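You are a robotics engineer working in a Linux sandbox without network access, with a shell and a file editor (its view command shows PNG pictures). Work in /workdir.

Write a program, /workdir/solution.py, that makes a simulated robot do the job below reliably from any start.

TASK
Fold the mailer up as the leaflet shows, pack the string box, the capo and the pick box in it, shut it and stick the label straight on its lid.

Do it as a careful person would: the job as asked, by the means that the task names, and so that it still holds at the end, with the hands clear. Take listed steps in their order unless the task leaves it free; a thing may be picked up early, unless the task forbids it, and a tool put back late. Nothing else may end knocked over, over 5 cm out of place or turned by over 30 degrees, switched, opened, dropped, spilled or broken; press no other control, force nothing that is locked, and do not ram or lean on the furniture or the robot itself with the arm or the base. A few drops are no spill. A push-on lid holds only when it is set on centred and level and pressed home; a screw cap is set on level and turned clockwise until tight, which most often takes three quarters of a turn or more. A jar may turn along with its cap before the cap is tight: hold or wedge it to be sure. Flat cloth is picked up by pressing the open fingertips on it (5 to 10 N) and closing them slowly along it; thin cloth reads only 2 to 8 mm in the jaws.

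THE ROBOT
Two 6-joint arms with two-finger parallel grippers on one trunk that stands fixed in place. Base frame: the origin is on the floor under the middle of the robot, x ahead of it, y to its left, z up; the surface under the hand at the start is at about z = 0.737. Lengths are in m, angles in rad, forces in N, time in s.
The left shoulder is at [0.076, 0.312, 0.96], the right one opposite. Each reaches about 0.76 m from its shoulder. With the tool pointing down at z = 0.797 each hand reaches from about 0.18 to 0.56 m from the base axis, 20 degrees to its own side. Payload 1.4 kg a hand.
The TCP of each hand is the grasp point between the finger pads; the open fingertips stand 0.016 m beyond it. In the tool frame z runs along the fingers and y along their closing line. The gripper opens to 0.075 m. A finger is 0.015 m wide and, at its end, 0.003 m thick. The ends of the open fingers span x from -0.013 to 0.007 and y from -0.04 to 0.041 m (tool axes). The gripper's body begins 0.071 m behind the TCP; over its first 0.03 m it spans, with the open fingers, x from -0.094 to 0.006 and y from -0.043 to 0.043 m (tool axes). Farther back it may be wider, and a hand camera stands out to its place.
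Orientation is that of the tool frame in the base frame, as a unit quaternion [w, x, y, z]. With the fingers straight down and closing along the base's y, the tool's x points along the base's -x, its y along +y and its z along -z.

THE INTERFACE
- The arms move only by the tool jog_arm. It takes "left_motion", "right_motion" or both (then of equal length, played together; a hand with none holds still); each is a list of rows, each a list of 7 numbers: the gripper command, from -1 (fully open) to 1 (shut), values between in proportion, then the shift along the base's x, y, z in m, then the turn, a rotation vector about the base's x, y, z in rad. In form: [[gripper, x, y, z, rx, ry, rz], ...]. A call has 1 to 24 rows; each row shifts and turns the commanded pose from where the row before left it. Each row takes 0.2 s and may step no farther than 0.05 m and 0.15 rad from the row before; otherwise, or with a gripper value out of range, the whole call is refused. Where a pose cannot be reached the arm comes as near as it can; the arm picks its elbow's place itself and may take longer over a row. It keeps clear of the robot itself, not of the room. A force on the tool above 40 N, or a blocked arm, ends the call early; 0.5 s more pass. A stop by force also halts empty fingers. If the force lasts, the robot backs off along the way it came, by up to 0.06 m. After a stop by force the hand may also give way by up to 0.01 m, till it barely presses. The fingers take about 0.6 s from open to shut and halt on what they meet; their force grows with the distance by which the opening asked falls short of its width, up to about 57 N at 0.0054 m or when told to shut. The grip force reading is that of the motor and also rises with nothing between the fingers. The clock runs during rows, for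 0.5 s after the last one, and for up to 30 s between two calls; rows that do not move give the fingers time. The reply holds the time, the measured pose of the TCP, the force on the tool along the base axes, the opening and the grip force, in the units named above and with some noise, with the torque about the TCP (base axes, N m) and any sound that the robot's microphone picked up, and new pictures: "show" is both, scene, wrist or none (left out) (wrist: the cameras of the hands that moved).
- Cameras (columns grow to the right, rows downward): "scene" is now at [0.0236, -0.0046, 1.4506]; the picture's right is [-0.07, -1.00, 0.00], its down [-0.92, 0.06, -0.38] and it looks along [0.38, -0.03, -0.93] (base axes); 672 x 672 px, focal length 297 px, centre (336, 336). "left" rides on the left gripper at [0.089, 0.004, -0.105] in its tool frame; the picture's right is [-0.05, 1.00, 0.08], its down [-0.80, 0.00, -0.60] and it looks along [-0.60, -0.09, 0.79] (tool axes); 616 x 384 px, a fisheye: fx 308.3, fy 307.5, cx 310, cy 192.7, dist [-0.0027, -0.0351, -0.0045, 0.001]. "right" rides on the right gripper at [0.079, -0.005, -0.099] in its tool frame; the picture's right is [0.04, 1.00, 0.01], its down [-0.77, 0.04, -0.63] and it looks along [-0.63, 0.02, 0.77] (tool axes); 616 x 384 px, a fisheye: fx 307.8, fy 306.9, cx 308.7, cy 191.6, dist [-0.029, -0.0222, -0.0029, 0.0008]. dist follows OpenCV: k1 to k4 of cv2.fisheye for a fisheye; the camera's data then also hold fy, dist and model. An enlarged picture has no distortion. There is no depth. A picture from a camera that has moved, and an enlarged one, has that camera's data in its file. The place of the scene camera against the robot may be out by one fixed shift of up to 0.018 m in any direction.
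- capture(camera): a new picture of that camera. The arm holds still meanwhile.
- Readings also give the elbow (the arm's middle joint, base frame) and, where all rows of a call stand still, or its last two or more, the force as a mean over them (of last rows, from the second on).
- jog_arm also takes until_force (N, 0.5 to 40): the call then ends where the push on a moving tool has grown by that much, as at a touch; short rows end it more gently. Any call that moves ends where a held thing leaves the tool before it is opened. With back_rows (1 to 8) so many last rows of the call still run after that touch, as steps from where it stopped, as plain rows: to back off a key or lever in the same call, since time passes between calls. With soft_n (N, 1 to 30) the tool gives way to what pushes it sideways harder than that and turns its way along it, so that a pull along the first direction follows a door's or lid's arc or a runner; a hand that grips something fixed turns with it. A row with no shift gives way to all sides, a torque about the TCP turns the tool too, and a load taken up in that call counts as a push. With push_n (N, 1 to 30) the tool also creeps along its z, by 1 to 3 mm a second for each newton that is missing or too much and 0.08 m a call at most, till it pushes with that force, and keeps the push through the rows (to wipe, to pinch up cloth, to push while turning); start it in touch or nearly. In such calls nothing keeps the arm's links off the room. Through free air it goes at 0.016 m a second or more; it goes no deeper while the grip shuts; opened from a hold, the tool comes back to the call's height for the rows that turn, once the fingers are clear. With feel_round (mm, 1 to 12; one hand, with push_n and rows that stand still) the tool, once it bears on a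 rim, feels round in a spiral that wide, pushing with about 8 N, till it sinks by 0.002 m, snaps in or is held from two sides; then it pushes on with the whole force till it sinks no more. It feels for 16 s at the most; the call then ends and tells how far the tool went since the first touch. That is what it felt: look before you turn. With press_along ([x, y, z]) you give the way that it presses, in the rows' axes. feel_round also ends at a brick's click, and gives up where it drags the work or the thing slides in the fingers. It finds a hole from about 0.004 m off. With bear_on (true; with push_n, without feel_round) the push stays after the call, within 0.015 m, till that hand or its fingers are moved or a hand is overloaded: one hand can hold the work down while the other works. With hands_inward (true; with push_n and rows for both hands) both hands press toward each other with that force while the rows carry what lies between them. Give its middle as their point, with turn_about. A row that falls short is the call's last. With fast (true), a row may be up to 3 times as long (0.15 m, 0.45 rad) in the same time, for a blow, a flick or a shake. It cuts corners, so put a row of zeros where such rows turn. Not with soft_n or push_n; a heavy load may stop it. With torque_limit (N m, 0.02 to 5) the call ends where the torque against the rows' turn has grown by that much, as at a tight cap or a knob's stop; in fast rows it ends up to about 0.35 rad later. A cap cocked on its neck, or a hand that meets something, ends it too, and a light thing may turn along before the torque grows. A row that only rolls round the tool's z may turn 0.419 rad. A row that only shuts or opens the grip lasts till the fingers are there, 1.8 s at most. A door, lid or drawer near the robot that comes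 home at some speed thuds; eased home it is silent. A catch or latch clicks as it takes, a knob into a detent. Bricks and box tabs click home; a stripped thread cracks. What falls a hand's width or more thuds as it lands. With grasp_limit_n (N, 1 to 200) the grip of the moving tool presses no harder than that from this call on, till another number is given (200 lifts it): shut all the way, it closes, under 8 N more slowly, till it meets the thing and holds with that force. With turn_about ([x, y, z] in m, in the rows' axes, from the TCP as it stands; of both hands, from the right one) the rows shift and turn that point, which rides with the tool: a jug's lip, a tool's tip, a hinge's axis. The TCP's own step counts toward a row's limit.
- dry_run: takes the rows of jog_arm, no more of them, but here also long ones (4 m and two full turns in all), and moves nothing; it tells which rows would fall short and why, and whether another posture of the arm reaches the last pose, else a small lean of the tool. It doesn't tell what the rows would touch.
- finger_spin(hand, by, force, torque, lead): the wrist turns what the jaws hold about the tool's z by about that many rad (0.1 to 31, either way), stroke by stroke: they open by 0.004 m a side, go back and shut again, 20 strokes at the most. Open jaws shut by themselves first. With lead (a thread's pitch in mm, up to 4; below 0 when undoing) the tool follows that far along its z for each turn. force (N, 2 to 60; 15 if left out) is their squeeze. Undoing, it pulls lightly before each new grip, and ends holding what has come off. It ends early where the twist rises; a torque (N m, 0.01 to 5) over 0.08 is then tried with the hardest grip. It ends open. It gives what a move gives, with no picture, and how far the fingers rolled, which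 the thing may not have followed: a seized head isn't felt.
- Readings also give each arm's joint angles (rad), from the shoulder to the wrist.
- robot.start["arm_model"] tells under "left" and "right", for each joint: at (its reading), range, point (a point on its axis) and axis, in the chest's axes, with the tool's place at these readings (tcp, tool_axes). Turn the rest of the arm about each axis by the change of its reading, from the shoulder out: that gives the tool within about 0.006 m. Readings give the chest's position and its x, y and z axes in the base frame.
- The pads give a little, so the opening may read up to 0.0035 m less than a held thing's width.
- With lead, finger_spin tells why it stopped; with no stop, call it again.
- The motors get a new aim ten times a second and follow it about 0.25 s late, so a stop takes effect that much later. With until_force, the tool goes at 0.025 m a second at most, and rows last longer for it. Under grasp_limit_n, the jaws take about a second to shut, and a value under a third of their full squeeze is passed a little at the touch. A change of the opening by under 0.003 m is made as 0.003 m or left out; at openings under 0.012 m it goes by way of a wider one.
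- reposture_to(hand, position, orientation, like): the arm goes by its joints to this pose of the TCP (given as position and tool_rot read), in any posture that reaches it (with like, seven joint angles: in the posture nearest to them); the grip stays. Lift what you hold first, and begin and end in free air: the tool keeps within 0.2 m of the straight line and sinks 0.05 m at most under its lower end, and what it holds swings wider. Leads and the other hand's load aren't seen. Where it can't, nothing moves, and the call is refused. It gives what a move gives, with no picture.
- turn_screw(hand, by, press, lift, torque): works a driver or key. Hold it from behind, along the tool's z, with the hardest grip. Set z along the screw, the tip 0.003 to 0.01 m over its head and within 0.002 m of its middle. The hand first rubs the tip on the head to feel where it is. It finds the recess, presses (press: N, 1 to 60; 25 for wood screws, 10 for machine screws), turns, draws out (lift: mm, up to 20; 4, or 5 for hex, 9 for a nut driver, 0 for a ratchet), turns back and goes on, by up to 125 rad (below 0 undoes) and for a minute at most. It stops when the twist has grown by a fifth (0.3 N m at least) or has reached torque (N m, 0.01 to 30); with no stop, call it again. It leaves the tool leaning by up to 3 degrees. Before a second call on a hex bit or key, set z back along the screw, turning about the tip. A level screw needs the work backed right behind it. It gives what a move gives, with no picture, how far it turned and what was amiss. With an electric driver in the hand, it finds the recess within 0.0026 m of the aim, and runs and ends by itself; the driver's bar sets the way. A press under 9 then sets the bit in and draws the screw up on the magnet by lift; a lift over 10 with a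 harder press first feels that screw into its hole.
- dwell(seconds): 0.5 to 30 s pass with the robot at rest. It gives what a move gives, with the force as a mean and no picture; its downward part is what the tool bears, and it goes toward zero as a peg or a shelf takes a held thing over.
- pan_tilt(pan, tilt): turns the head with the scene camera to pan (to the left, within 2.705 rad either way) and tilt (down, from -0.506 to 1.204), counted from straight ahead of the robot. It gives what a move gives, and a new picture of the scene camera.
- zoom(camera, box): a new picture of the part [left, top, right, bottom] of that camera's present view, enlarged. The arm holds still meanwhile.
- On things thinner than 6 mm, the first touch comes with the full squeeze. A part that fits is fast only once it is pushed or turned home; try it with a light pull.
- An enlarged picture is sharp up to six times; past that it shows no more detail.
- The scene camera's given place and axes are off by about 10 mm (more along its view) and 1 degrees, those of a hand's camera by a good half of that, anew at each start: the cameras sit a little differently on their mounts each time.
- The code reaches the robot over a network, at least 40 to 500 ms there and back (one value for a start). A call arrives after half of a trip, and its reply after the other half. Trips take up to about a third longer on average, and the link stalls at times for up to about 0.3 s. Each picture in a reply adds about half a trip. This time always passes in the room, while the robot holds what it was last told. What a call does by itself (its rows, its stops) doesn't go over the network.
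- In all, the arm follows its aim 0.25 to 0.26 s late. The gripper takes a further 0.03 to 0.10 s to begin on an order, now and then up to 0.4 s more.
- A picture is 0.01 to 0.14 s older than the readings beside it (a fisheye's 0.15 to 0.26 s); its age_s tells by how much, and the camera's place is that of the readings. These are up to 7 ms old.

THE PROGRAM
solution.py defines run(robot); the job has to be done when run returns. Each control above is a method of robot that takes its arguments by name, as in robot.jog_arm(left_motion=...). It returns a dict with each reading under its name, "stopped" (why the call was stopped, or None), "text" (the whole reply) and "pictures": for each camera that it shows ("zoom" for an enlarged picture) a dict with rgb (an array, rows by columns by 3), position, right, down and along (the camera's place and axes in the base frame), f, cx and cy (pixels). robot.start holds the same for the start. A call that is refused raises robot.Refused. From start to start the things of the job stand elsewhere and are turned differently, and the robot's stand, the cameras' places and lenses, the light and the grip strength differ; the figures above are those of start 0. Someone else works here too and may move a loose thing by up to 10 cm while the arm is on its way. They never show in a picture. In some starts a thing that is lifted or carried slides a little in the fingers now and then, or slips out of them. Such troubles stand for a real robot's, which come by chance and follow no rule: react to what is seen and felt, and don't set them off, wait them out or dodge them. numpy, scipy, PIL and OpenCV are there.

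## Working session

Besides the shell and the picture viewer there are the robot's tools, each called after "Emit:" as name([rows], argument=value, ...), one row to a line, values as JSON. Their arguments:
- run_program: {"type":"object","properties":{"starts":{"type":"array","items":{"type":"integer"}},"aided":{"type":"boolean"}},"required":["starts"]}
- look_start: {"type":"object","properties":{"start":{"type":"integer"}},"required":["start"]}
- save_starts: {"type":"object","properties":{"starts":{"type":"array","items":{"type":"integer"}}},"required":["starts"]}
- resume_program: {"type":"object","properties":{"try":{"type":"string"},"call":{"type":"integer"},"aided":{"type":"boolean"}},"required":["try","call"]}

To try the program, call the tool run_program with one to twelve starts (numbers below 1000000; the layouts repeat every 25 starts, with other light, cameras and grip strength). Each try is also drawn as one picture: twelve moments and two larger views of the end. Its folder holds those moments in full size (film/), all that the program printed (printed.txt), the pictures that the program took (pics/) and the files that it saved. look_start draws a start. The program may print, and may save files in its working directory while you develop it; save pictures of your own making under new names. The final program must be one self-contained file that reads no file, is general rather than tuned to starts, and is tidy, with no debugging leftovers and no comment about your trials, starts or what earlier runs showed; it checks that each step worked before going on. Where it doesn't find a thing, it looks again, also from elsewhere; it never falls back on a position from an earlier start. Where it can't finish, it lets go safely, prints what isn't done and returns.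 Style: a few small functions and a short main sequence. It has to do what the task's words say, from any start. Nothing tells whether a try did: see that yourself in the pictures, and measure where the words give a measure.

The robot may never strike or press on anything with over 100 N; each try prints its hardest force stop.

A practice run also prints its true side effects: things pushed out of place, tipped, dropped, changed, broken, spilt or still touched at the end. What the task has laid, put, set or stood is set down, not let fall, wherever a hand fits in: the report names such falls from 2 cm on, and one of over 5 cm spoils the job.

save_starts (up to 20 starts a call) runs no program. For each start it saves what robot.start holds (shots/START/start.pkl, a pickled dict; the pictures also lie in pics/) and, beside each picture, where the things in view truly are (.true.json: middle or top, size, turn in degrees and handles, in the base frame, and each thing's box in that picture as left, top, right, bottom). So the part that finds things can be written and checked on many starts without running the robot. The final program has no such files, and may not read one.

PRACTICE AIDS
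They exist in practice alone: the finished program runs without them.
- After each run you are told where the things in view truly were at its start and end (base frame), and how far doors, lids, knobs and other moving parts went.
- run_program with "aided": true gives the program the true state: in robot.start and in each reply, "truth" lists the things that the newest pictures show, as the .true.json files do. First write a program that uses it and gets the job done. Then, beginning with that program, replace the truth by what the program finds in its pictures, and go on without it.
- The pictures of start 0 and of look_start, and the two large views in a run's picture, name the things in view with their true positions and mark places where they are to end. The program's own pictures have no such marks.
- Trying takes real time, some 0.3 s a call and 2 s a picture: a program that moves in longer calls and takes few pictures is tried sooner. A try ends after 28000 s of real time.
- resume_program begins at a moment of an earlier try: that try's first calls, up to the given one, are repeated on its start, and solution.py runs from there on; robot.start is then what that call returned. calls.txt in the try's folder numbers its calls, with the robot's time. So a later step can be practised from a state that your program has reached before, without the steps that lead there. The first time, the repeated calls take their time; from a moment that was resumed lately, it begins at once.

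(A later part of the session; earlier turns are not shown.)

```bash
cd /workdir && cat src/c_arm.py src/d_world.py
```

```text
# ---------------------------------------------------------------- arms and cameras

JOINTS = [0, 1, 3, 4, 5, 6]
TIP = A([-0.002, 0.0, 0.016])          # between the fingertips, from the TCP in tool axes
STIFFNESS = A([70, 70, 70, 11, 11, 11])    # of the joints, N m per rad
SAG = rad([0, 0.05, 0.08, 0.55, 0.5, 0])   # how far the joints give, per N m
# Balls that cover a hand: x, y, z from the fingertips and radius (mm). The first two are the fingertips.
FINGER_BALLS = [(x, s * y, z, r) for x, y, z, r in (
    (0, 1, -4, 4), (1, 3, -17, 5), (-13, 3, -18, 5), (-1, 6, -34, 8), (-17, 6, -34, 7), (-31, 6, -36, 7),
    (-5, 10, -57, 12), (-28, 10, -57, 12), (-51, 10, -59, 12)) for s in (1, -1)]
HAND_BALLS = A(FINGER_BALLS + [(x, y, -94, 22) for x in (-11, -42, -73) for y in (-27, 27)] + [
    (-42, 0, -135, 34), (-42, 0, -180, 34), (91, 0, -130, 26), (40, 0, -138, 10)]) / 1000
BALL_SPREAD = np.sign(HAND_BALLS[:, 1]) * np.r_[np.full(len(FINGER_BALLS), 0.5), np.full(10, 0.22)]
RADII = np.r_[HAND_BALLS[:, 3], np.full(11, 0.038), 0.045, 0.045]


class Arm:
    """Kinematics of one arm, for one pose or many. Its poses are those of the point between the fingertips."""

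    UPRIGHT = A([0, 0, 0, 0, np.pi / 2, 0])

    def __init__(self, start, hand):
        m, chest = start["arm_model"][hand], A(start["chest position"])
        self.at, self.range = A(m["at"])[JOINTS], A(m["range"])[JOINTS]
        self.points, self.axes = A(m["point"])[JOINTS] + chest, unit(A(m["axis"])[JOINTS])
        self.R = Rotation.from_matrix(A(m["tool_axes"]).T).as_matrix()
        self.p = A(m["tcp"]) + chest + self.R @ TIP
        self.p, self.R, self.points, self.axes = self.forward(self.UPRIGHT)
        self.at = self.UPRIGHT

    def forward(self, q):
        """Tip, tool axes, and a point and the axis of every joint."""
        turns = rot(self.axes * (q - self.at)[..., None])
        R, t, points, axes = np.eye(3) + 0 * turns[..., 0, :, :], np.zeros(3), [], []
        for j, (c, a) in enumerate(zip(self.points, self.axes)):
            points.append(R @ c + t)
            axes.append(R @ a)
            R = R @ turns[..., j, :, :]
            t = points[-1] - R @ c
        return R @ self.p + t, R @ self.R, np.stack(points, -2), np.stack(axes, -2)

    def inverse(self, p, R):
        """Joint angles for a pose, whether or not the joints can turn that far."""
        base, shoulder, elbow, pitch = self.points[:4]
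        centre = A([*self.points[5, :2], self.points[4, 2]])
        x, y, z = np.moveaxis(p - R @ (self.p - centre) - base, -1, 0)
        swing = np.arctan2(y, x)
        M = rot(-swing[..., None] * UP) @ R
        dip = np.arctan2(M[..., 0, 2], M[..., 2, 2]) % (2 * np.pi)
        upper, fore, wrist, foot = (complex(d[2], d[0]) for d in (elbow - shoulder, pitch - elbow, centre - pitch, shoulder - base))
        span = z + 1j * np.hypot(x, y) - foot - wrist * np.exp(1j * dip)
        bend = np.arccos(np.clip((np.abs(span) ** 2 - abs(upper) ** 2 - abs(fore) ** 2) / (2 * abs(upper * fore)), -1, 1))
        bend = np.where(bend > 0.15, bend - np.angle(fore / upper), 0)
        lift = np.angle(span / (upper + fore * np.exp(1j * bend)))
        turns = [swing, lift, bend, dip - lift - bend, -np.arcsin(np.clip(M[..., 1, 2], -1, 1)), np.arctan2(M[..., 1, 0], M[..., 1, 1])]
        return self.UPRIGHT + np.stack(turns, -1) * np.sign(self.axes.sum(1))

    def slack(self, q):
        """How far the joints are from the ends of their ranges."""
        return np.minimum(q - self.range[:, 0], self.range[:, 1] - q).min(-1)

    def balls(self, q, gap):
        """Centres of the balls that cover the hand and the arm."""
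        p, R, points, _ = self.forward(q)
        hand = HAND_BALLS[:, :3] + np.multiply.outer(gap, BALL_SPREAD)[..., None] * [0, 1, 0]
        links = [np.linspace(points[..., j, :], points[..., j + 1, :], n, axis=-2) for j, n in ((1, 5), (2, 7))]
        return np.concatenate([p[..., None, :] + hand @ np.swapaxes(R, -1, -2), *links, points[..., 4:5, :]], -2)

    def give(self, q, force):
        """How much farther the joints must be sent for the fingertips to press with this force."""
        p, _, points, axes = self.forward(q)
        return (np.cross(axes, p[..., None, :] - points) * force[..., None, :]).sum(-1) / STIFFNESS

    def sag(self, q):
        """How far the arm's own weight bends each joint."""
        p, R, points, axes = self.forward(q)
        centres = np.r_[(points[1:5] + points[2:6]) / 2, [p + R @ [-0.04, 0, -0.115]]]
        weights = np.outer([1.47, 0.98, 0.46, 0.4, 0.75], -9.81 * UP)
        return SAG * [axes[j] @ np.cross(centres - points[j], weights)[max(j - 1, 0):].sum(0) for j in range(6)]


def distance_apart(way, others):
    """The least distance between one arm's balls along a way and the other arm's along each of several ways."""
    use = np.r_[0, 1, 12, 13, 16:len(RADII)]
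    steps = np.arange(max(len(way), others.shape[1]))
    a = way[..., use, :].astype(np.float32)[np.minimum(steps, len(way) - 1)]
    b = others[..., use, :].astype(np.float32)[:, np.minimum(steps, others.shape[1] - 1)]
    square = (b ** 2).sum(-1)[..., None] + (a ** 2).sum(-1)[..., None, :] - b @ (2 * a.swapaxes(-1, -2))
    return (np.sqrt(np.abs(square)) - np.add.outer(RADII[use], RADII[use]).astype(np.float32)).min((1, 2, 3, 4))


class Camera:
    """A picture with its lens and its place."""

    def __init__(self, picture):
        self.rgb = picture["rgb"]
        self.p = A(picture["position"], float)
        self.R = Rotation.from_matrix(A([picture[k] for k in ("right", "down", "along")]).T).as_matrix()
        self.f = A([picture["f"], picture.get("fy", picture["f"])])
        self.centre = A([picture["cx"], picture["cy"]]) - 0.5
        self.lens = [*picture["dist"][::-1], 1] if picture.get("dist") is not None else None

    def project(self, X):
        d = (X - self.p) @ self.R
        if self.lens is None:
            return self.centre + self.f * d[..., :2] / np.maximum(d[..., 2:], 1e-3)
        r = np.linalg.norm(d[..., :2], axis=-1, keepdims=True) + 1e-12
        angle = np.minimum(np.arctan2(r, d[..., 2:]), 1.4)
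        return self.centre + self.f * d[..., :2] / r * angle * np.polyval(self.lens, angle ** 2)

    def ray(self, uv):
        xy = (A(uv, float) - self.centre) / self.f
        if self.lens is None:
            return unit(np.concatenate([xy, np.ones_like(xy[..., :1])], -1)) @ self.R.T
        angle = r = np.linalg.norm(xy, axis=-1, keepdims=True) + 1e-12
        for _ in range(8):
            angle = r / np.polyval(self.lens, angle ** 2)
        return np.concatenate([xy / r * np.sin(angle), np.cos(angle)], -1) @ self.R.T

    def on_level(self, uv, z):
        """Where the rays of these pixels meet the height z."""
        d = self.ray(uv)
        return self.p + d * (z - self.p[2]) / d[..., 2:]

    def sees(self, uv, border=4):
        inside = ((uv > border) & (uv < A(self.rgb.shape[1::-1]) - 1 - border)).all(-1)
        return inside if self.lens is None else inside & (np.linalg.norm((uv - self.centre) / self.f, axis=-1) < 0.93)


def sample(image, uv):
    return map_coordinates(image, [uv[..., 1], uv[..., 0]], order=1, mode="nearest")


def brownness(rgb):
    smooth = cv2.GaussianBlur(rgb.astype(np.float32), (0, 0), 0.7) + 8
    return np.log(smooth[..., 0] / smooth[..., 2])


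def lightness(rgb):
    return np.log(cv2.GaussianBlur(rgb.astype(np.float32).mean(2), (0, 0), 0.7) + 8)

# ---------------------------------------------------------------- what the pictures tell

def hand_blocks(gap):
    """Corners of the convex blocks that make up a hand, from the point between the fingertips (m)."""
    def block(*slices):
        return A([(x, y, z) for z, xs, ys in slices for x in xs for y in ys]) / 1000
    g = gap * 500
    return [block((0, (-6, 7), (s * g, s * (g + 2.5))), (-20, (-21, 7), (s * g, s * (g + 6))),
                  (-72, (-80, 7), (s * g, s * (g + 26))), (-87, (-90, 7), (s * g, s * (g + 26)))) for s in (1, -1)] + [
        block((-85, (-93, 9), (-max(45, g + 28), max(45, g + 28))), (-112, (-93, 9), (-45, 45))),
        block((-112, (-75, -9), (-33, 33)), (-215, (-75, -9), (-33, 33))),
        block((-140, (-12, -10), (-7, 7)), (-152, (-12, -10), (-7, 7)), (-120, (85, 87), (-7, 7)), (-135, (95, 97), (-7, 7))),
        block((-108, (70, 112), (-22, 22)), (-152, (70, 112), (-22, 22)))]


HAND_CORNERS, CORNER_SPREAD = (np.concatenate(hand_blocks(gap))[np.r_[8:16, 24:64]] for gap in (0, 0.075))
CORNER_SPREAD = (CORNER_SPREAD - HAND_CORNERS) / 0.075


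class World:
    """A running estimate, with its covariance, of the arms' and cameras' errors and of the mailer's state."""

    OFFSET = {"left": slice(0, 6), "right": slice(6, 12)}           # joint offsets
    PLAY = {"left": slice(12, 18), "right": slice(18, 24)}          # the joints' play in the newest picture
    MOUNT = {"left": slice(24, 30), "right": slice(30, 36), "scene": slice(36, 42)}
    BOX = slice(42, 48)                                             # x, y, z, two tilts, yaw
    FOLDS = slice(48, 48 + len(CREASES))

    def __init__(self, arms):
        self.arms = arms
        joints, mount = rad([1, 0.8, 0.8, 1.5, 1.5, 2.5]), [0.005] * 3 + [0.008] * 3
        spread = np.r_[joints, joints, np.zeros(12), mount, mount, [0.012] * 3, [0.015] * 3, np.zeros(6 + len(CREASES))]
        self.x, self.P = np.zeros(len(spread)), np.diag(spread ** 2 + 1e-12)

    def reset(self, index, value, spread):
        self.x[index] = value
        self.P[index, :] = self.P[:, index] = 0
        k = np.arange(len(self.x))[index]
        self.P[k, k] = np.square(spread) + 1e-12

    def loosen(self, shift=0.004, turn=2.0):
        """Allow for the mailer having slid on the table."""
        k = self.BOX.start + A([0, 1, 5])
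        self.P[k, k] += A([shift, shift, rad(turn)]) ** 2

    def expect(self, spread, **degrees):
        for name, angle in degrees.items():
            self.reset(self.FOLDS.start + CREASES.index(name), rad(angle), rad(spread))

    def angle(self, name):
        return np.degrees(self.x[self.FOLDS][CREASES.index(name)])

    def box(self, x=None):
        b = (self.x if x is None else x)[self.BOX]
        return rot([0, 0, b[5]]) @ rot([b[3], b[4], 0]), b[:3].copy()

    def panels(self, x=None):
        return fold((self.x if x is None else x)[self.FOLDS], *self.box(x))

    def card(self, without=(), **degrees):
        """Points all over the mailer, as it is and on the way to these crease angles."""
        now = self.x[self.FOLDS]
        later = [rad(degrees[name]) if name in degrees else angle for name, angle in zip(CREASES, now)]
        return np.concatenate([PANEL_POINTS[name] @ R.T + t for angles in np.linspace(now, later, 6 if degrees else 1)
                               for name, (R, t) in fold(angles, *self.box()).items() if name not in without])

    def true_pose(self, hand, q, p, R, x=None, bend=None):
        """Where something that rides on a hand truly is, given where the readings put it."""
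        x = self.x if x is None else x
        arm = self.arms[hand]
        p0, R0 = arm.forward(q)[:2]
        p1, R1 = arm.forward(q + x[self.OFFSET[hand]] + x[self.PLAY[hand]] + (arm.sag(q) if bend is None else bend))[:2]
        return p1 + R1 @ R0.T @ (p - p0), R1 @ R0.T @ R

    def aim(self, view, x=None):
        """Put a picture's camera where it truly was."""
        x = self.x if x is None else x
        p, R = view.told
        if view.name in HANDS:
            p, R = self.true_pose(view.name, view.q[view.name], p, R, x, view.bend)
        mount = x[self.MOUNT[view.name]]
        view.p, view.R = p + R @ mount[:3], R @ rot(mount[3:])
        return view

    def update(self, measure, active, weigh):
        """One step of an iterated Kalman filter; self.prior holds the belief before the measurement."""
        x0, P0 = self.prior
        miss = measure(self.x)
        J = np.zeros((len(miss), len(x0)))
        for k in active:
            J[:, k] = (measure(self.x + 1e-5 * (np.arange(len(x0)) == k)) - miss) / 1e-5
        step = np.zeros(len(x0))
        for _ in range(5):
            Jw = J.T * weigh(miss + J @ step)
            P = np.linalg.solve(np.eye(len(x0)) + P0 @ Jw @ J, P0)
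            step = x0 - self.x - P @ Jw @ (miss + J @ (x0 - self.x))
        self.x, self.P = self.x + step, (P + P.T) / 2
        return miss + J @ step

    def free(self, *slices):
        """The numbers in these parts of the state that are not known exactly."""
        k = np.concatenate([np.arange(len(self.x))[s] for s in slices])
        return k[np.diag(self.prior[1])[k] > 1e-10]

    def edges(self, x=None):
        """Points, directions and outward normals of the edge samples, and their panels' normals."""
        moves = list(self.panels(x).values())
        R, t = A([m[0] for m in moves])[EDGE_PANEL], A([m[1] for m in moves])[EDGE_PANEL]
        way = np.einsum("nij,nj->ni", R, EDGE_WAY)
        return np.einsum("nij,nj->ni", R, EDGE_POINT) + t, way, np.cross(way, R[:, :, 2]), R[:, :, 2]

    def card_along(self, origin, X):
        """For the rays from origin through X: how far along (X is at 1) they first meet a panel, and which."""
        best, which = np.full(len(X), np.inf), np.full(len(X), -1)
        for k, (name, (R, t)) in enumerate(self.panels().items()):
            o, d = (origin - t) @ R, (X - origin) @ R
            s = (CARD / 2000 - o[2]) / np.where(np.abs(d[:, 2]) < 1e-9, 1e-9, d[:, 2])
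            hit, poly = (o[:2] + s[:, None] * d[:, :2]) * 1000, A(PANELS[name][3], float)
            a, b = poly[None], np.roll(poly, -1, 0)[None]
            u, v = hit[:, :1], hit[:, 1:]
            crossed = ((a[..., 1] > v) != (b[..., 1] > v)) & (
                u < a[..., 0] + (v - a[..., 1]) * (b[..., 0] - a[..., 0]) / (b[..., 1] - a[..., 1] + 1e-9))
            nearer = (crossed.sum(1) % 2 == 1) & (s > 0) & (s < best)
            best[nearer], which[nearer] = s[nearer], k
        return best, which

    def hand_mask(self, view):
        """The pixels of a picture that the hands and wrists may cover."""
        mask = np.zeros(view.rgb.shape[:2], np.uint8)
        for hand in HANDS:
            p, R, points, _ = self.arms[hand].forward(view.q[hand] + self.x[self.OFFSET[hand]])
            blocks = [p + b @ R.T for b in hand_blocks(view.gap[hand])[:3 if hand == view.name else None]]
            if hand != view.name:
                cube = A([(x, y, z) for x in (-1, 1) for y in (-1, 1) for z in (-1, 1)]) * 0.036
                blocks += [np.r_[points[j] + cube, points[j + 1] + cube] for j in (2, 3, 4)]
            for b in blocks:
                if (((b - view.p) @ view.R[:, 2]) > 0.005).all():
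                    uv = np.clip(view.project(b), -5000, 5000)
                    cv2.fillConvexPoly(mask, cv2.convexHull(uv.astype(np.int32)), 1)
        return cv2.dilate(mask, np.ones((7, 7), np.uint8))

    def outline_in(self, view):
        """The mailer's edges in a picture: pixel, outward normal, height on the cut face, visibility, backdrop."""
        X, way, out, normal = self.edges()
        uv = self.aim(view).project(X)
        along = unit(view.project(X + way * 1e-3) - uv + 1e-9)
        n = np.c_[along[:, 1], -along[:, 0]]
        n *= np.sign(((view.project(X + out * 1e-3) - uv) * n).sum(1) + 1e-9)[:, None]
        sight = unit(view.p - X)
        facing = (normal * sight).sum(1)
        lift = np.where((out * sight).sum(1) > 0, 0, np.sign(facing) * CARD / 2000)
        reach = np.linalg.norm(view.p - X, axis=1)
        hidden = (1 - self.card_along(view.p, X - out * 1e-3)[0]) * reach > 0.004
        behind = self.card_along(view.p, view.p + view.ray(uv + n * 0.003 * view.f[0] / reach[:, None]))[1]
        visible = view.sees(uv) & ~hidden & (np.abs(facing) > 0.12) & (sample(self.hand_mask(view), uv) == 0)
        return view.project(X + normal * lift[:, None]), n, lift, visible, behind

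    def see(self, view, reaches=(10, 6, 4, 2.5, 2), least=0.55):
        """Fit the mailer's outline to a picture; gives the share of its visible edge that was found."""
        own = [self.MOUNT[view.name]]
        if view.name in HANDS:
            self.reset(self.PLAY[view.name], 0, rad([0.15, 0.08, 0.08, 0.2, 0.15, 0.3]))
            own += [self.OFFSET[view.name], self.PLAY[view.name]]
        self.prior = self.x.copy(), self.P.copy()
        active, brown = self.free(*own, self.BOX, self.FOLDS), brownness(view.rgb)
        if view.shift is not None:
            self.x[own[0]][3:] += view.shift
        for reach in reaches:
            uv, n, lift, visible, behind = self.outline_in(view)
            visible &= ~EDGE_CREASE & (behind < 0)
            s = np.arange(-reach, reach + 0.1, 0.25)
            inner, outer = (sample(brown, uv[:, None] + n[:, None] * (s + side)[:, None]) for side in (-1, 1))
            best = (inner - outer).argmax(1)
            found = visible & ((inner - outer).max(1) > 0.1) & (best > 0) & (best < len(s) - 1)
            target = uv + n * (s[best] - 0.2)[:, None]

            def measure(x):
                X, _, _, normal = self.edges(x)
                return ((self.aim(view, x).project(X + normal * lift[:, None]) - target) * n).sum(1)[found]
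            miss = self.update(measure, active, lambda r: 0.5 / (1 + (r / (reach / 3)) ** 2) ** 2)
        found[found] = np.abs(miss) < 1.3
        view.marks = uv, visible, found
        share = found.sum() / max(visible.sum(), 40)
        if share < least:
            self.x, self.P = self.prior
        self.aim(view)
        return share

    def search_turn(self, view):
        """The turn of a camera that best lays the mailer's outline on the picture."""
        uv, n, _, visible, behind = self.outline_in(view)
        use = visible & ~EDGE_CREASE & (behind < 0)
        brown, d = cv2.GaussianBlur(brownness(view.rgb), (0, 0), 2), view.ray(uv[use])
        shifts = np.stack(np.meshgrid(*[np.arange(-42, 43, 3)] * 2), -1).reshape(-1, 1, 2)
        options = []
        for roll in rad(np.arange(-6, 7, 2)):
            at = view.project(view.p + d @ rot(view.R[:, 2] * roll)) + shifts
            score = np.clip(sample(brown, at - n[use] * 4) - sample(brown, at + n[use] * 4), -0.1, 0.35).mean(1)
            du, dv = shifts[score.argmax(), 0] / view.f
            options.append((score.max(), dv, -du, -roll))
        return A(max(options)[1:])

    def search_box(self, view, far, turn):
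        """Move the mailer on the table to where its outline best fits a picture."""
        _, _, _, visible, behind = self.outline_in(view)
        use = visible & ~EDGE_CREASE & (behind < 0)
        X, _, out, _ = (a[use] for a in self.edges())
        brown, middle = cv2.GaussianBlur(brownness(view.rgb), (0, 0), 2), self.box()[1]
        shifts = A([(x, y, 0) for x, y in product(np.arange(-far, far + 1e-6, 0.004), repeat=2)])
        options = []
        for yaw in rad(np.arange(-turn, turn + 1, 2)):
            inner, outer = (sample(brown, view.project((X + out * side - middle) @ rot(UP * yaw).T + middle + shifts[:, None]))
                            for side in (-0.005, 0.005))
            score = np.clip(inner - outer, -0.1, 0.35).sum(1)
            options.append((score.max(), *shifts[score.argmax()], 0, 0, yaw))
        self.x[self.BOX] += max(options)[1:]
        self.loosen(0.01, 3)

    def see_fingertips(self, views):
        """Tie a hand's camera to its open fingertips, from those pictures that show them against the card."""
        view = views[-1]
        p, R = view.tool
        tips = A([p + R @ [0.0065, s * (view.gap[view.name] / 2 + 0.002), 0] for s in (-1, 1)])

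        def predict(x):
            mount = x[self.MOUNT[view.name]]
            view.p, view.R = view.told[0] + view.told[1] @ mount[:3], view.told[1] @ rot(mount[3:])
            return view.project(tips)
        found = []
        for uv in predict(self.x):
            window = uv + A([(du, dv) for du in (-22, 0, 22) for dv in (-22, 0, 22)])
            clear = [v for v in views if (self.card_along(self.aim(v).p, v.p + v.ray(window))[1] >= 0).all()]
            found.append(np.median([find_fingertip(v.rgb, uv) for v in clear], axis=0) if clear else [np.nan] * 2)
        found = A(found)
        use = ~np.isnan(found)
        self.prior = self.x.copy(), self.P.copy()
        self.update(lambda x: (predict(x) - found)[use], self.free(self.MOUNT[view.name]), lambda r: 2 / (1 + (r / 8) ** 2))
        return use.all()


def find_fingertip(rgb, uv):
    """The top of the dark finger near uv, seen against card."""
    u, v = np.round(uv).astype(int) - 22
    crop = rgb[v:v + 52, u:u + 44].astype(np.float32)
    red = cv2.resize(cv2.GaussianBlur(crop[..., 0] * 1.5 - crop[..., 2], (0, 0), 0.6), None, fx=4, fy=4, interpolation=cv2.INTER_CUBIC)
    dark = red < (np.percentile(red[-40:], 10) + np.median(red[:40])) / 2
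    _, labels, stats, _ = cv2.connectedComponentsWithStats(dark.astype(np.uint8))
    rows, cols = np.nonzero(labels == 1 + stats[1:, cv2.CC_STAT_AREA].argmax())
    return A([u + (cols[rows < rows.min() + 5].mean() + 0.5) / 4 - 0.5, v + rows.min() / 4 - 0.5])


class View(Camera):
    """A picture together with the robot's readings at that moment."""

    def __init__(self, picture, name, readings, arms):
        super().__init__(picture)
        self.name, self.told, self.shift = name, (self.p, self.R), None
        self.q = {h: A(readings[h + "_joint angles"])[JOINTS] for h in HANDS}
        self.gap = {h: readings[h + "_finger_gap"] for h in HANDS}
        if name in HANDS:
            self.tool, self.bend = read_pose(readings, name), arms[name].sag(self.q[name])


def read_pose(readings, hand):
    R = Rotation.from_quat(np.roll(readings[hand + "_tool_rot"], -1)).as_matrix()
    return A(readings[hand + "_position"]) + R @ TIP, R
```

```bash
cd /workdir && cat src/e_rig.py
```

```text
# ---------------------------------------------------------------- moving

OPEN = 0.075


class Pose(NamedTuple):
    """A waypoint: the point between the fingertips, the tool's axes, the opening and the force to press with."""
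    p: np.ndarray
    R: np.ndarray
    gap: float = 0.0
    force: np.ndarray = np.zeros(3)

    def toward(self, other, share):
        return Pose(self.p + (other.p - self.p) * share, rot(rotvec(other.R @ self.R.T) * share) @ self.R,
                    other.gap, self.force + (other.force - self.force) * share)

    def moved(self, by=0.0, **changes):
        return self._replace(p=self.p + by, **changes)


class Rig:
    """The robot, moved by true fingertip poses."""

    def __init__(self, robot):
        self.robot, self.now = robot, dict(robot.start)
        self.arms = {h: Arm(self.now, h) for h in HANDS}
        self.world = World(self.arms)
        self.sent = {h: read_pose(self.now, h) for h in HANDS}      # the command, as the readings would give it
        self.goal = {h: Pose(*self.sent[h], OPEN) for h in HANDS}   # where the fingertips are meant to be
        self.obstacles = {"robot": (A([0, 0, 0.868]), np.eye(3), A([0.185, 0.5, 0.035]))}    # middle, axes, half size
        self.trim = {h: np.zeros(3) for h in HANDS}                 # what is added to make up for friction

    def call(self, control, **arguments):
        self.now.update(getattr(self.robot, control)(**arguments))
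        return self.now

    def joints(self, hand):
        return A(self.now[hand + "_joint angles"])[JOINTS]

    def pose(self, hand):
        self.world.reset(self.world.PLAY[hand], 0, 0)
        return self.world.true_pose(hand, self.joints(hand), *read_pose(self.now, hand))

    def lag(self, hand):
        """How far the fingertips stay behind the command: what they press with."""
        return self.sent[hand][0] - read_pose(self.now, hand)[0]

    def command_for(self, hand, pose):
        """The command that brings the fingertips to a true pose and makes them press as wanted."""
        arm, offset = self.arms[hand], self.world.x[self.world.OFFSET[hand]]
        q = arm.inverse(pose.p, pose.R)
        q += arm.give(q, pose.force) - offset - arm.sag(q)
        if arm.slack(q) < -0.03:
            raise Trouble(f"the {hand} hand cannot reach {np.round(pose.p, 3).tolist()}")
        return arm.forward(np.clip(q, arm.range[:, 0] + 0.01, arm.range[:, 1] - 0.01))[:2]

    def interpolate(self, ways, step, turn, last):
        """Cut the hands' ways into steps that they take together."""
        steps = {h: [] for h in ways}
        for k in range(max(map(len, ways.values()))):
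            to = {h: way[min(k, len(way) - 1)] for h, way in ways.items()}
            n = max(max((np.linalg.norm(to[h].p - last[h].p) + 0.002 * np.linalg.norm(to[h].force - last[h].force)) / step,
                        np.linalg.norm(rotvec(to[h].R @ last[h].R.T)) / turn, k == 0 or to[h].gap != last[h].gap) for h in ways)
            for h in ways:
                steps[h] += [last[h].toward(to[h], s) for s in np.linspace(0, 1, int(np.ceil(n - 1e-3)) + 1)[1:]]
            last = to
        return steps

    def rows(self, hand, poses):
        """The rows that take a hand's command through these poses."""
        rows = []
        for pose, (p1, R1) in [(pose, self.command_for(hand, pose.moved(self.trim[hand]))) for pose in poses]:
            p0, R0 = self.sent[hand]
            shift, spin = p1 - R1 @ TIP - (p0 - R0 @ TIP), rotvec(R1 @ R0.T)
            shift, spin = shift / max(1, np.linalg.norm(shift) / 0.0499), spin / max(1, np.linalg.norm(spin) / 0.1499)
            self.sent[hand], self.goal[hand] = (p0 - R0 @ TIP + shift + rot(spin) @ R0 @ TIP, rot(spin) @ R0), pose
            rows.append([float(n) for n in (1 - 2 * pose.gap / OPEN, *shift, *spin)])
        return rows

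    def move(self, ways, step=0.035, turn=0.13, wait=0, **options):
        """Take the hands along their waypoints. A stop takes both hands' commands back to where they are."""
        steps = {h: way + way[-1:] * wait for h, way in self.interpolate(ways, step, turn, self.goal).items()}
        while any(steps.values()):
            self.call("jog_arm", **{h + "_motion": self.rows(h, way[:24]) for h, way in steps.items()}, **options)
            done, stopped = 24, self.now["stopped"]
            if stopped or "out of reach" in self.now["text"]:
                meant = dict(self.goal)
                for h in HANDS:
                    if stopped or h + " hand out of reach" in self.now["text"]:
                        self.sent[h], self.goal[h] = read_pose(self.now, h), Pose(*self.pose(h), meant[h].gap)
                        self.trim[h] = np.zeros(3)
                slip = re.search(r"row (\d+).*left the tool", stopped or "")
                if not slip:
                    raise Trouble("an arm was stopped on its way")
                done = int(slip[1])
                self.move({h: [steps[h][done - 1] if h in steps else meant[h]] for h in HANDS}, step=0.015)
            steps = {h: way[done:] for h, way in steps.items()}

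    def shift(self, hand, by, **options):
        self.move({hand: [self.goal[hand].moved(by, force=np.zeros(3))]}, **options)

    def settle(self, *hands, within=0.0008):
        """Make up for the joints' friction, in free air."""
        for _ in range(4):
            miss = {h: self.goal[h].p - self.pose(h)[0] for h in hands}
            miss = {h: m for h, m in miss.items() if np.linalg.norm(m) > within}
            if not miss:
                return
            for h in miss:
                self.trim[h] = np.clip(self.trim[h] + miss[h], -0.008, 0.008)
            self.move({h: [self.goal[h]] for h in miss})

    def track(self, hand, way, stride=0.014, most=0.03):
        """Push card along waypoints while the other hand holds against it. Gives what is left of the way."""
        other, path = OTHER[hand], self.interpolate({hand: way}, stride / 8, 0.035, self.goal)[hand]
        places, hold, anchor = A([pose.p for pose in path]), self.goal[other], self.pose(other)[0]
        reached, stalls, drift = 0, 0, np.zeros(3)
        while reached < len(path) - 2 and stalls < 4:
            aim = min(reached + 8, len(path) - 1)
            self.move({hand: [path[aim].moved(drift)], other: [hold.moved(force=hold.force - path[aim].force * LEVEL)]}, step=stride / 1.5)
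            drift = (self.pose(other)[0] - anchor) * LEVEL
            trim = self.trim[hand] + 0.8 * (self.goal[hand].p - self.pose(hand)[0])
            self.trim[hand] = trim / max(1, np.linalg.norm(trim) / most)
            misses = np.linalg.norm(places[reached:aim + 1] + drift - self.pose(hand)[0], axis=1)
            gain = (misses - 1e-4 * np.arange(len(misses))).argmin()
            reached, stalls = reached + gain, 0 if gain else stalls + 1
            self.watch(hand, drift)
        self.world.x[self.world.BOX][:3] += drift
        return np.linalg.norm(places[-1] + drift - self.pose(hand)[0])

    def watch(self, hand, drift):
        pass

    def rate(self, hand, options, card, tips):
        """Cost, least room and ball centres of a hand's options (dislike, waypoints), leaving the other arm out."""
        arm, first = self.arms[hand], 0 if tips else 2
        p, R, gap, force = (A([[pose[k] for pose in way] for _, way in options]) for k in range(4))
        q = arm.inverse(p, R)
        sent = q + arm.give(q, force) - self.world.x[self.world.OFFSET[hand]]
        slack, centres = np.minimum(arm.slack(q), arm.slack(sent)).min(1), arm.balls(q, gap)
        c, r = centres[:, :, first:], RADII[first:]
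        lowest = (R[:, :, 2] @ HAND_CORNERS.T + gap[..., None] * (R[:, :, 2] @ CORNER_SPREAD.T)).min(2) + p[..., 2]
        room = 2 * (lowest - self.at(0, 0, 4)[2])
        for middle, axes, half in self.obstacles.values():
            beyond = np.abs((centres - middle) @ axes) - half
            room = np.minimum(room, (np.linalg.norm(np.maximum(beyond, 0), axis=3) + np.minimum(beyond.max(3), 0) - RADII).min(2))
        near = (cKDTree(card).query(c, distance_upper_bound=0.06)[0] - r).min(2)
        cost = A([o[0] for o in options]) + short(room, 0.02, 0.006).max(1) + short(near, 0.008, 0.005).sum(1) + short(slack, 0.2, 0.07)
        return np.where(slack > 0.01, cost, np.inf), room.min(1), np.stack([centres, arm.balls(sent, gap)], 2)

    def best(self, options, cards=None, tips=False):
        """Of each hand's options (dislike, waypoints) those that together are least disliked and least crowded."""
        one, two = sorted(HANDS, key=lambda h: len(options.get(h, ())))
        cards = {**dict.fromkeys(HANDS, self.world.card()), **(cards or {})}
        (cost1, room1, balls1), (cost2, room2, balls2) = (
            self.rate(h, options[h], cards[h], tips) if h in options else
            (np.zeros(1), np.ones(1), self.rate(h, [(0, [self.goal[h]])], cards[h], tips)[2]) for h in (one, two))
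        least, room = np.inf, -1
        for i in np.argsort(cost1)[:30]:
            for rivals in np.array_split(np.argsort(cost2), 1 + len(cost2) // 100):
                rivals = rivals[cost1[i] + cost2[rivals] < least]
                if not len(rivals):
                    break
                apart = distance_apart(balls1[i], balls2[rivals])
                cost = cost1[i] + cost2[rivals] + short(apart, 0.04, 0.006)
                if cost.min() < least:
                    j = rivals[cost.argmin()]
                    least, choice, room = cost.min(), {one: i, two: j}, min(room1[i], room2[j], apart[cost.argmin()])
        if room < -0.003:
            raise Trouble("the arms have no room for this move")
        self.verdict = least, room, choice
        return {h: options[h][choice[h]][1] for h in options}

    def travel(self, targets):
        """Take the hands to these poses through free air."""
        def ways(hand):
            arm, a, b = self.arms[hand], self.goal[hand], targets[hand]
            q0, q1 = arm.inverse(a.p, a.R), arm.inverse(b.p, b.R)
            for lift, aside, fold_in in product((0, 0.07, 0.15, 0.25, 0.4, 0.6), (0, 0.15, 0.35), (0, 0.5, 1)):
                detour = A([-aside, -lift * (1 + fold_in), lift * fold_in * 1.2, 0, 0, 0])
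                q = q0 + np.outer([0, 0, 0.15, 0.3, 0.5, 0.7, 0.85, 1, 1], q1 - q0) + np.outer([0.5, *[1] * 7, 0.5], detour)
                q = np.clip(q, arm.range[:, 0] + 0.13, arm.range[:, 1] - 0.13)
                yield 4 * np.abs(detour).sum(), [Pose(p, R, b.gap) for p, R in zip(*arm.forward(q)[:2])] + [b]
        self.move(self.best({h: list(ways(h)) for h in targets}, tips=True), step=0.045, turn=0.145)

    def view(self, name):
        return View(self.call("capture", camera=name)["pictures"][name], name, self.now, self.arms)

    def close_view(self, centre, half):
        """An enlarged picture of the scene around a point."""
        head = self.head
        head.p, head.R = head.told
        uv, size = head.project(centre), head.f[0] * half / ((centre - head.p) @ head.R[:, 2])
        corner = np.clip(uv - size, 0, A(head.rgb.shape[1::-1]) - 1 - 2 * size).astype(int)
        box = [int(n) for n in (*corner, *(corner + int(2 * size)))]
        return View(self.call("zoom", camera="scene", box=box)["pictures"]["zoom"], "scene", self.now, self.arms)

    def turn_head(self, pan, tilt):
        self.head = View(self.call("pan_tilt", pan=pan, tilt=tilt)["pictures"]["scene"], "scene", self.now, self.arms)
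        return self.head

    # Places and ways in the mailer's frame (mm, degrees).

    def at(self, u, v, w=0):
        R, t = self.world.box()
        return t + R @ A([u, v, w]) / 1000

    def way(self, u, v, w=0):
        return self.world.box()[0] @ unit([u, v, w])

    def follow(self, way, box):
        """Waypoints that were laid out for the mailer's earlier place, taken along to where it is now."""
        R, t = self.world.box()
        turn = R @ box[0].T
        return [Pose(t + turn @ (pose.p - box[1]), turn @ pose.R, pose.gap, turn @ pose.force) for pose in way]

    def local(self, p):
        R, t = self.world.box()
        return (p - t) @ R * 1000
```

```bash
cd /workdir && cat src/f_fold.py src/g_walls.py src/h_sides.py
```

```text
# ---------------------------------------------------------------- handling card

SIDE = {"left": -1, "right": 1}
OTHER = {"left": "right", "right": "left"}
LEANS = [(tilt, leaning([np.cos(toward), np.sin(toward), 0], tilt, roll)) for tilt in (0, 15, 30, 43, 55)
         for toward in rad(np.arange(0, 360 if tilt else 1, 30)) for roll in range(-120, 121, 30)]


class Hinge:
    """Places and tool axes about a point of a crease as it lies now (mm, degrees; 0 is unfolded)."""

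    def __init__(self, rig, name, place, side=1):
        parent, (u, v), (a, b), _ = PANELS[name]
        R, t = rig.world.panels()[parent]
        self.point = t + R @ A([place if a else u, v if a else place, CARD / 2]) / 1000
        self.axis, self.flat = R @ [a, b, 0] * side, R @ [-b, a, 0] * side

    def along(self, angle):
        return rot(self.axis * rad(angle)) @ self.flat

    def at(self, radius, angle, ahead=0.0):
        return self.point + (self.along(angle) * radius + self.along(angle + 90) * ahead) / 1000

    def tool(self, angle, lean, camera):
        """The hand stands out at this angle, closes across the crease, leans along it and has its camera that way."""
        return frame(-self.along(angle) - self.axis * np.tan(rad(lean)), x=self.axis * camera)

    def pushing(self, length, angle, R, gap, overlap=14):
        """The pose in which one open finger's pad, reaching that far over the panel's far edge, holds it at this angle."""
        z, y = R[:, 2], R[:, 1] * np.sign(np.cross(R[:, 1], R[:, 2]) @ self.axis)
        inward = z / np.linalg.norm(np.cross(z, self.axis)) if z @ self.along(angle + 90) < 0 else -self.along(angle)
        return Pose(self.at(length, angle, -CARD / 2) + inward * overlap / 1000 + y * gap / 2, R, gap)

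    def turned(self, pose, angle, force=0.0):
        R = rot(self.axis * rad(angle))
        arm = R @ (pose.p - self.point)
        return Pose(self.point + arm, R @ pose.R, pose.gap, force * unit(np.cross(self.axis, arm)))


def pin_options(rig, spots, force):
    """Ways for a hand to hold the card down at one of these spots (dislike, u, v)."""
    return [(dislike + (tilt / 35) ** 2, [Pose(p + 0.02 * UP, R), Pose(p, R, 0.0, -force * UP)])
            for dislike, u, v in spots for p in [rig.at(u, v, CARD)] for tilt, R in LEANS]


def above(pose, height=0.015):
    return pose.moved(UP * height, force=np.zeros(3))


def press_down(rig, poses):
    """Touch the card first and only then bear on it, so that it does not slide."""
    rig.move({h: [above(p, 0.004), above(p, -0.003), p] for h, p in poses.items()}, step=0.008)


def let_up(rig, *hands):
    rig.move({h: [above(rig.goal[h], 0), above(rig.goal[h], 0.02)] for h in hands}, step=0.015)


def set_to(rig, hand, options, spots, force, handled, **degrees):
    """Choose a hand's way, bring it to the beginning, and let the other hand hold the card down clear of the fold."""
    other, world = OTHER[hand], rig.world
    ways = rig.best({hand: options, other: pin_options(rig, spots, force)}, {hand: world.card(handled), other: world.card(**degrees)})
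    rig.travel({hand: ways[hand][0], other: ways[other][0]})
    press_down(rig, {other: ways[other][1]})
    return ways[hand]


def slide(rig, shift, turn):
    """Carry the flat blank over the table under both hands."""
    R0, t0 = rig.world.box()
    motion = [(rot(UP * turn * s), t0 + shift * s) for s in np.linspace(0, 1, 5)]
    options = {h: [] for h in HANDS}
    for hand, (u, v) in product(HANDS, [(-125, 0), (125, 0), (-70, -88), (70, -88), (-70, 88), (70, 88), (0, -88), (0, 140)]):
        track = [t + R @ R0 @ A([u, v, CARD]) / 1000 for R, t in motion]
        dislike = 3 + SIDE[hand] * (track[2] - motion[2][1])[1] / 0.04
        options[hand] += [(dislike + (tilt / 25) ** 2, [Pose(p, R, 0.0, -5 * UP) for p in track]) for tilt, R in LEANS[::2] if dislike < 3]
    ways = rig.best(options)
    rig.travel({h: above(way[0]) for h, way in ways.items()})
    press_down(rig, {h: way[0] for h, way in ways.items()})
    rig.move({h: [b.moved(force=2.5 * unit(b.p - a.p + 1e-9) - 5 * UP) for a, b in zip(way, way[1:])] + way[-1:]
              for h, way in ways.items()}, step=0.012)
    let_up(rig, *HANDS)
    rig.world.x[rig.world.BOX] += [*shift, 0, 0, turn]
    rig.world.loosen(0.01, 4)


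def prise_way(hinge, radius, angle, lean, camera, grip=4.5):
    """One finger's pad presses on a flat panel's cut edge and takes it up by friction."""
    R = hinge.tool(84, lean, camera)
    finger = R[:, 1] * np.sign(R[:, 1] @ hinge.flat) * 0.025 - UP * 0.006 * abs(np.sin(rad(lean)))

    def pose(r, a, height, inward=0.0, lift=0.0):
        return Pose(hinge.at(radius + r, a) + UP * (height - CARD / 2) / 1000 - finger, R, 0.05,
                    lift * hinge.along(a + 90) - inward * hinge.along(a))
    return [pose(7, 0, 22), pose(4, 0, 4), pose(4, 0, -2), pose(4, 0, -1, 0, -1.5), pose(-1, 0, -1, grip, -1.5)] + [
        pose(-1, angle * s, 0, grip, 1) for s in (0.1, 0.3, 0.5, 0.75, 1)]


def prise(rig, hand, way):
    rig.move({hand: way[:2]})
    rig.settle(hand, within=0.0012)
    rig.move({hand: way[2:6]}, step=0.004)
    rig.move({hand: way[6:]}, step=0.01)


FINGER_EDGES = np.concatenate([np.linspace(b[k], b[k + 4], 12) for b in hand_blocks(0)[:2] for k in range(12)])


def sweep_way(hinge, radius, angles, R, depth, out=None):
    """Shut fingers push a panel round its crease. They reach behind it by depth, past its far edge or the one facing out."""
    hull = FINGER_EDGES @ R.T * 1000

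    def pose(angle):
        behind = hull[hull @ (hinge.along(angle) if out is None else out) < depth]
        return Pose(hinge.at(radius, angle, -(behind @ hinge.along(angle + 90)).max()), R)
    return [pose(a) for a in angles]
# ---------------------------------------------------------------- front and back walls

END = {"left": "L", "right": "R"}
FORE = {"front": -1, "back": 1}


def tilted(rig, toward, tilt, camera):
    """Tool axes for a hand that leans by tilt toward a way (u, v), with its camera toward a way (u, v, w)."""
    return frame(-rig.way(*toward) * np.sin(rad(tilt)) - UP * np.cos(rad(tilt)), x=rig.way(*camera))


def ear_handle_options(rig, hand, wall):
    """Ways to prise an ear up, take it by its faces, tip its wall up with it and press it flat again."""
    name, crease, f = wall[0] + "ear" + END[hand], Hinge(rig, wall, 0), FORE[wall]
    edge, ear = Hinge(rig, name, 82 * f), Hinge(rig, name, 87 * f)
    for slant, lean, camera, lift in product((-8, 0, 8), (-24, -12, 0, 12, 24), (1, -1), (44, 54)):
        R, way = ear.tool(56, lean, camera), prise_way(edge, 57.2, 56, slant, camera, 3.5)
        way += [ear.pushing(r, 0, R, 0.07, 0).moved(UP * h) for r, h in ((70, 0.03), (63, 0.004), (45, 0.004))] + [Pose(ear.at(25, 56), R)]
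        way += [crease.turned(way[-1], a) for a in (lift / 2, lift)]
        way += [way[-1].moved(-0.045 * way[-1].R[:, 2], gap=0.04)]
        way += [Pose(rig.at(SIDE[hand] * u, f * v, w), way[0].R) for u, v, w in ((128, 58, 70), (132, 64, 30), (138, 69, 4))]
        yield (slant / 5) ** 2 + abs(lean) / 20 + (54 - lift) / 5, way


def front_sweep_options(rig, hand, peak):
    """Ways to push the front wall up and over with one open finger."""
    start = rig.world.angle("front")
    for u, lean, camera, first in product((26, 45), (-30, -15, 0, 15, 30), (1, -1), (62, 72)):
        wall = Hinge(rig, "front", SIDE[hand] * u)
        way = [wall.pushing(55, a, wall.tool(np.interp(a, (20, 110), (first, 90)), lean, camera), 0.035, 12)
               .moved(force=f * wall.along(a + 90)) for a, f in zip(np.linspace(start, peak, 11), [0] + [4.5] * 10)]
        yield (lean / 25) ** 2 + first / 10 + u / 10 - 8.8, [way[0].moved(rig.way(0, -1) * 0.012 + UP * h) for h in (0.045, 0)] + way


def lid_raise_options(rig, hand, peak):
    """Ways to take the lid, and the back wall with it, up by a finger behind its wing."""
    s, start = SIDE[hand], rig.world.angle("back")
    for near, far, tilt, first in product((-0.6, -0.35, -0.1), (-0.1, 0.1), (60, 70), (54, 64)):
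        way = []
        for angle in (start - 3, *np.linspace(start + 10, peak, 6)):
            def varied(*values):
                return np.interp(angle, (start, 40, 70, 100), values)
            R = tilted(rig, (s, varied(near, near / 2, far, far)), varied(first, 80, 75, tilt), (0, -1, 0))
            u = varied(113, 110, 103, 96)
            hinge = Hinge(rig, "back", s * u)
            pose = sweep_way(hinge, varied(130, 130, 125, 120), [angle], R, 133 - u, rig.way(s, 0))[0]
            way.append(pose.moved(UP * max(0, rig.at(0, 0, 3)[2] - pose.p[2]), force=varied(0, 2, 2, 2) * hinge.along(angle + 90)))
        yield (64 - first) / 5 - 2 * near - 4 * far, [way[0].moved(rig.way(s, 0, 0.8) * 0.06), way[0].moved(rig.way(s, 0, 0.2) * 0.03)] + way + [
            above(way[-2], 0), above(way[-4], 0), above(way[-4], 0).moved(rig.way(s, 0) * 0.055)]


def lid_over_options(rig, hand, peak):
    """Ways to lay the standing lid over the floor, by a finger that slides from behind its tuck flap toward the wall."""
    s, start = SIDE[hand], rig.world.angle("back")
    for toward, first, camera in product((-0.25, -0.05, 0.15), (55, 68, 80), (0, 1, 3)):
        way = []
        for angle, r, u, tilt, roll, force in (
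                (start - 5, 190, 56, first, 0, 0), (start + 12, 190, 56, first, 0, 1), (88, 190, 56, first, 0, 1),
                (100, 190, 56, first, 0, 1), (113, 188, 56, first, 0, 1.2), (128, 175, 55, 50, 0.1, 1.3),
                (139, 135, 45, 35, 0.3, 1.7), (149, 95, 35, 25, 0.7, 2.4), (peak, 68, 30, 20, 1, 3.5)):
            hinge, R = Hinge(rig, "back", s * u), tilted(rig, (s, toward), tilt, (s * roll * camera, -1, 0))
            way.append(sweep_way(hinge, r, [angle], R, 27, rig.way(s, 0))[0].moved(force=force * hinge.along(angle + 90)))
        yield 1 - camera / 3 - 4 * toward, [way[0].moved(rig.way(s, 0) * 0.05)] + way + [above(pose, 0) for pose in way[-2:0:-1]] + [
            above(way[1], 0).moved(rig.way(s, 0) * 0.05)]
# ---------------------------------------------------------------- ears and side walls

def ear_fold_options(rig, hand, wall, peak):
    """Ways to push an ear of a standing wall round with the shut fingers."""
    s, f = SIDE[hand], FORE[wall]
    name = wall[0] + "ear" + END[hand]
    ear, upward = Hinge(rig, name, 86 * f), Hinge(rig, wall, 0).along(rig.world.angle(wall))
    for tilt, toward, roll in product((10, 25, 40), (-0.5, 0, 0.5), range(-120, 121, 30)):
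        R = leaning(rig.way(s, toward), tilt, roll)
        way = sweep_way(ear, 43, np.linspace(rig.world.angle(name) - 16, peak, 9), R, 21, upward)
        yield (tilt / 40) ** 2, [way[0].moved(-0.04 * R[:, 2])] + way + [way[-2].moved(-0.045 * R[:, 2])]


def side_lift_options(rig, hand):
    """Ways to prise a side flap up, take its inner wall by the faces and bend both of its main creases."""
    s, outer = SIDE[hand], Hinge(rig, "outer" + END[hand], -8)

    def top(angle):
        hinge = Hinge(rig, "outer" + END[hand], -8)
        hinge.point = outer.at(55, angle)
        return hinge
    for slant, lean, camera in product((-8, 0, 8), (0, 12, 24, 32), (s, -s)):
        def held(angle, direction, radius=25, gap=0.0, force=0.0):
            return Pose(top(angle).at(radius, direction), outer.tool(direction, s * lean, camera), gap, force * outer.along(angle + 90))
        way = prise_way(outer, 114.6, 20, slant, camera, 4)[:6] + [
            prise_way(top(7), 59.6, a, np.interp(a, (20, 80), (slant, s * lean)), camera, 3.5 if a < 90 else 2.5)[-1] for a in (10, 30, 48, 65, 80, 93)]
        R = outer.tool(72, s * lean, camera)
        way += [top(0).pushing(r, a, R, gap, 0) for r, a, gap in ((82, 75, 0.05), (82, 55, 0), (82, 30, 0), (69, 8, 0))]
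        way += [top(lift).pushing(59.6, a, R, 0, 16).moved(force=1.8 * outer.along(a + 90))
                for a, lift in ((45, 7), (75, 7), (100, 6), (120, 4), (140, 1), (155, 0), (168, 0))]
        way += [top(0).pushing(59.6, a, R, 0, 16) for a in (150, 120, 90, 60)]
        way += [held(0, 80, 80), held(0, 88, 75, 0.06), held(0, 88, gap=0.06), held(0, 88)]
        way += [held(20, 98, force=2.5), held(40, 108, force=2.5), held(55, 115, force=2.5)]
        way += [held(30, 110), held(28, 108, gap=0.04), held(28, 100, 75, OPEN)]
        yield (slant / 5) ** 2 + lean / 20, way


def side_roll_options(rig, hand):
    """Ways to stand a side wall up with one finger, tip its inner wall over with the other and squeeze it home."""
    s, start = SIDE[hand], rig.world.angle("outer" + END[hand])
    for place, lean, camera in product((0, -12), (0, 12, 22, 32), (s, -s)):
        outer = Hinge(rig, "outer" + END[hand], place)

        def fork(angle, tool, gap=OPEN, overlap=12, force=3.5, length=56):
            pose = outer.pushing(length, angle, outer.tool(tool, s * lean, camera), max(gap, 0.0094), overlap)
            return pose.moved(gap=gap, force=force * outer.along(angle + 90))
        way = [fork(start, 85, overlap=-30, force=0, length=75), fork(start - 6, 65, overlap=-15, force=0, length=66), fork(start - 10, 55, overlap=8, force=0)]
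        way += [fork(35, 52), fork(55, 46), fork(72, 40), fork(87, 36)]
        way += [fork(88, tool, gap, overlap, force) for tool, gap, overlap, force in (
            (36, 0.04, 12, 3.5), (55, 0.04, 13, 3), (72, 0.04, 16, 2.5), (84, 0.038, 20, 2.5), (90, 0.036, 28, 2.5),
            (90, 0.03, 36, 2.5), (90, 0.02, 40, 2.5), (90, 0, 40, 2))]
        yield (lean / 25) ** 2 - place / 12, way + [fork(90, 90, 0.03, overlap, 0, 56).moved(outer.flat * 0.009) for overlap in (40, -25)]
```

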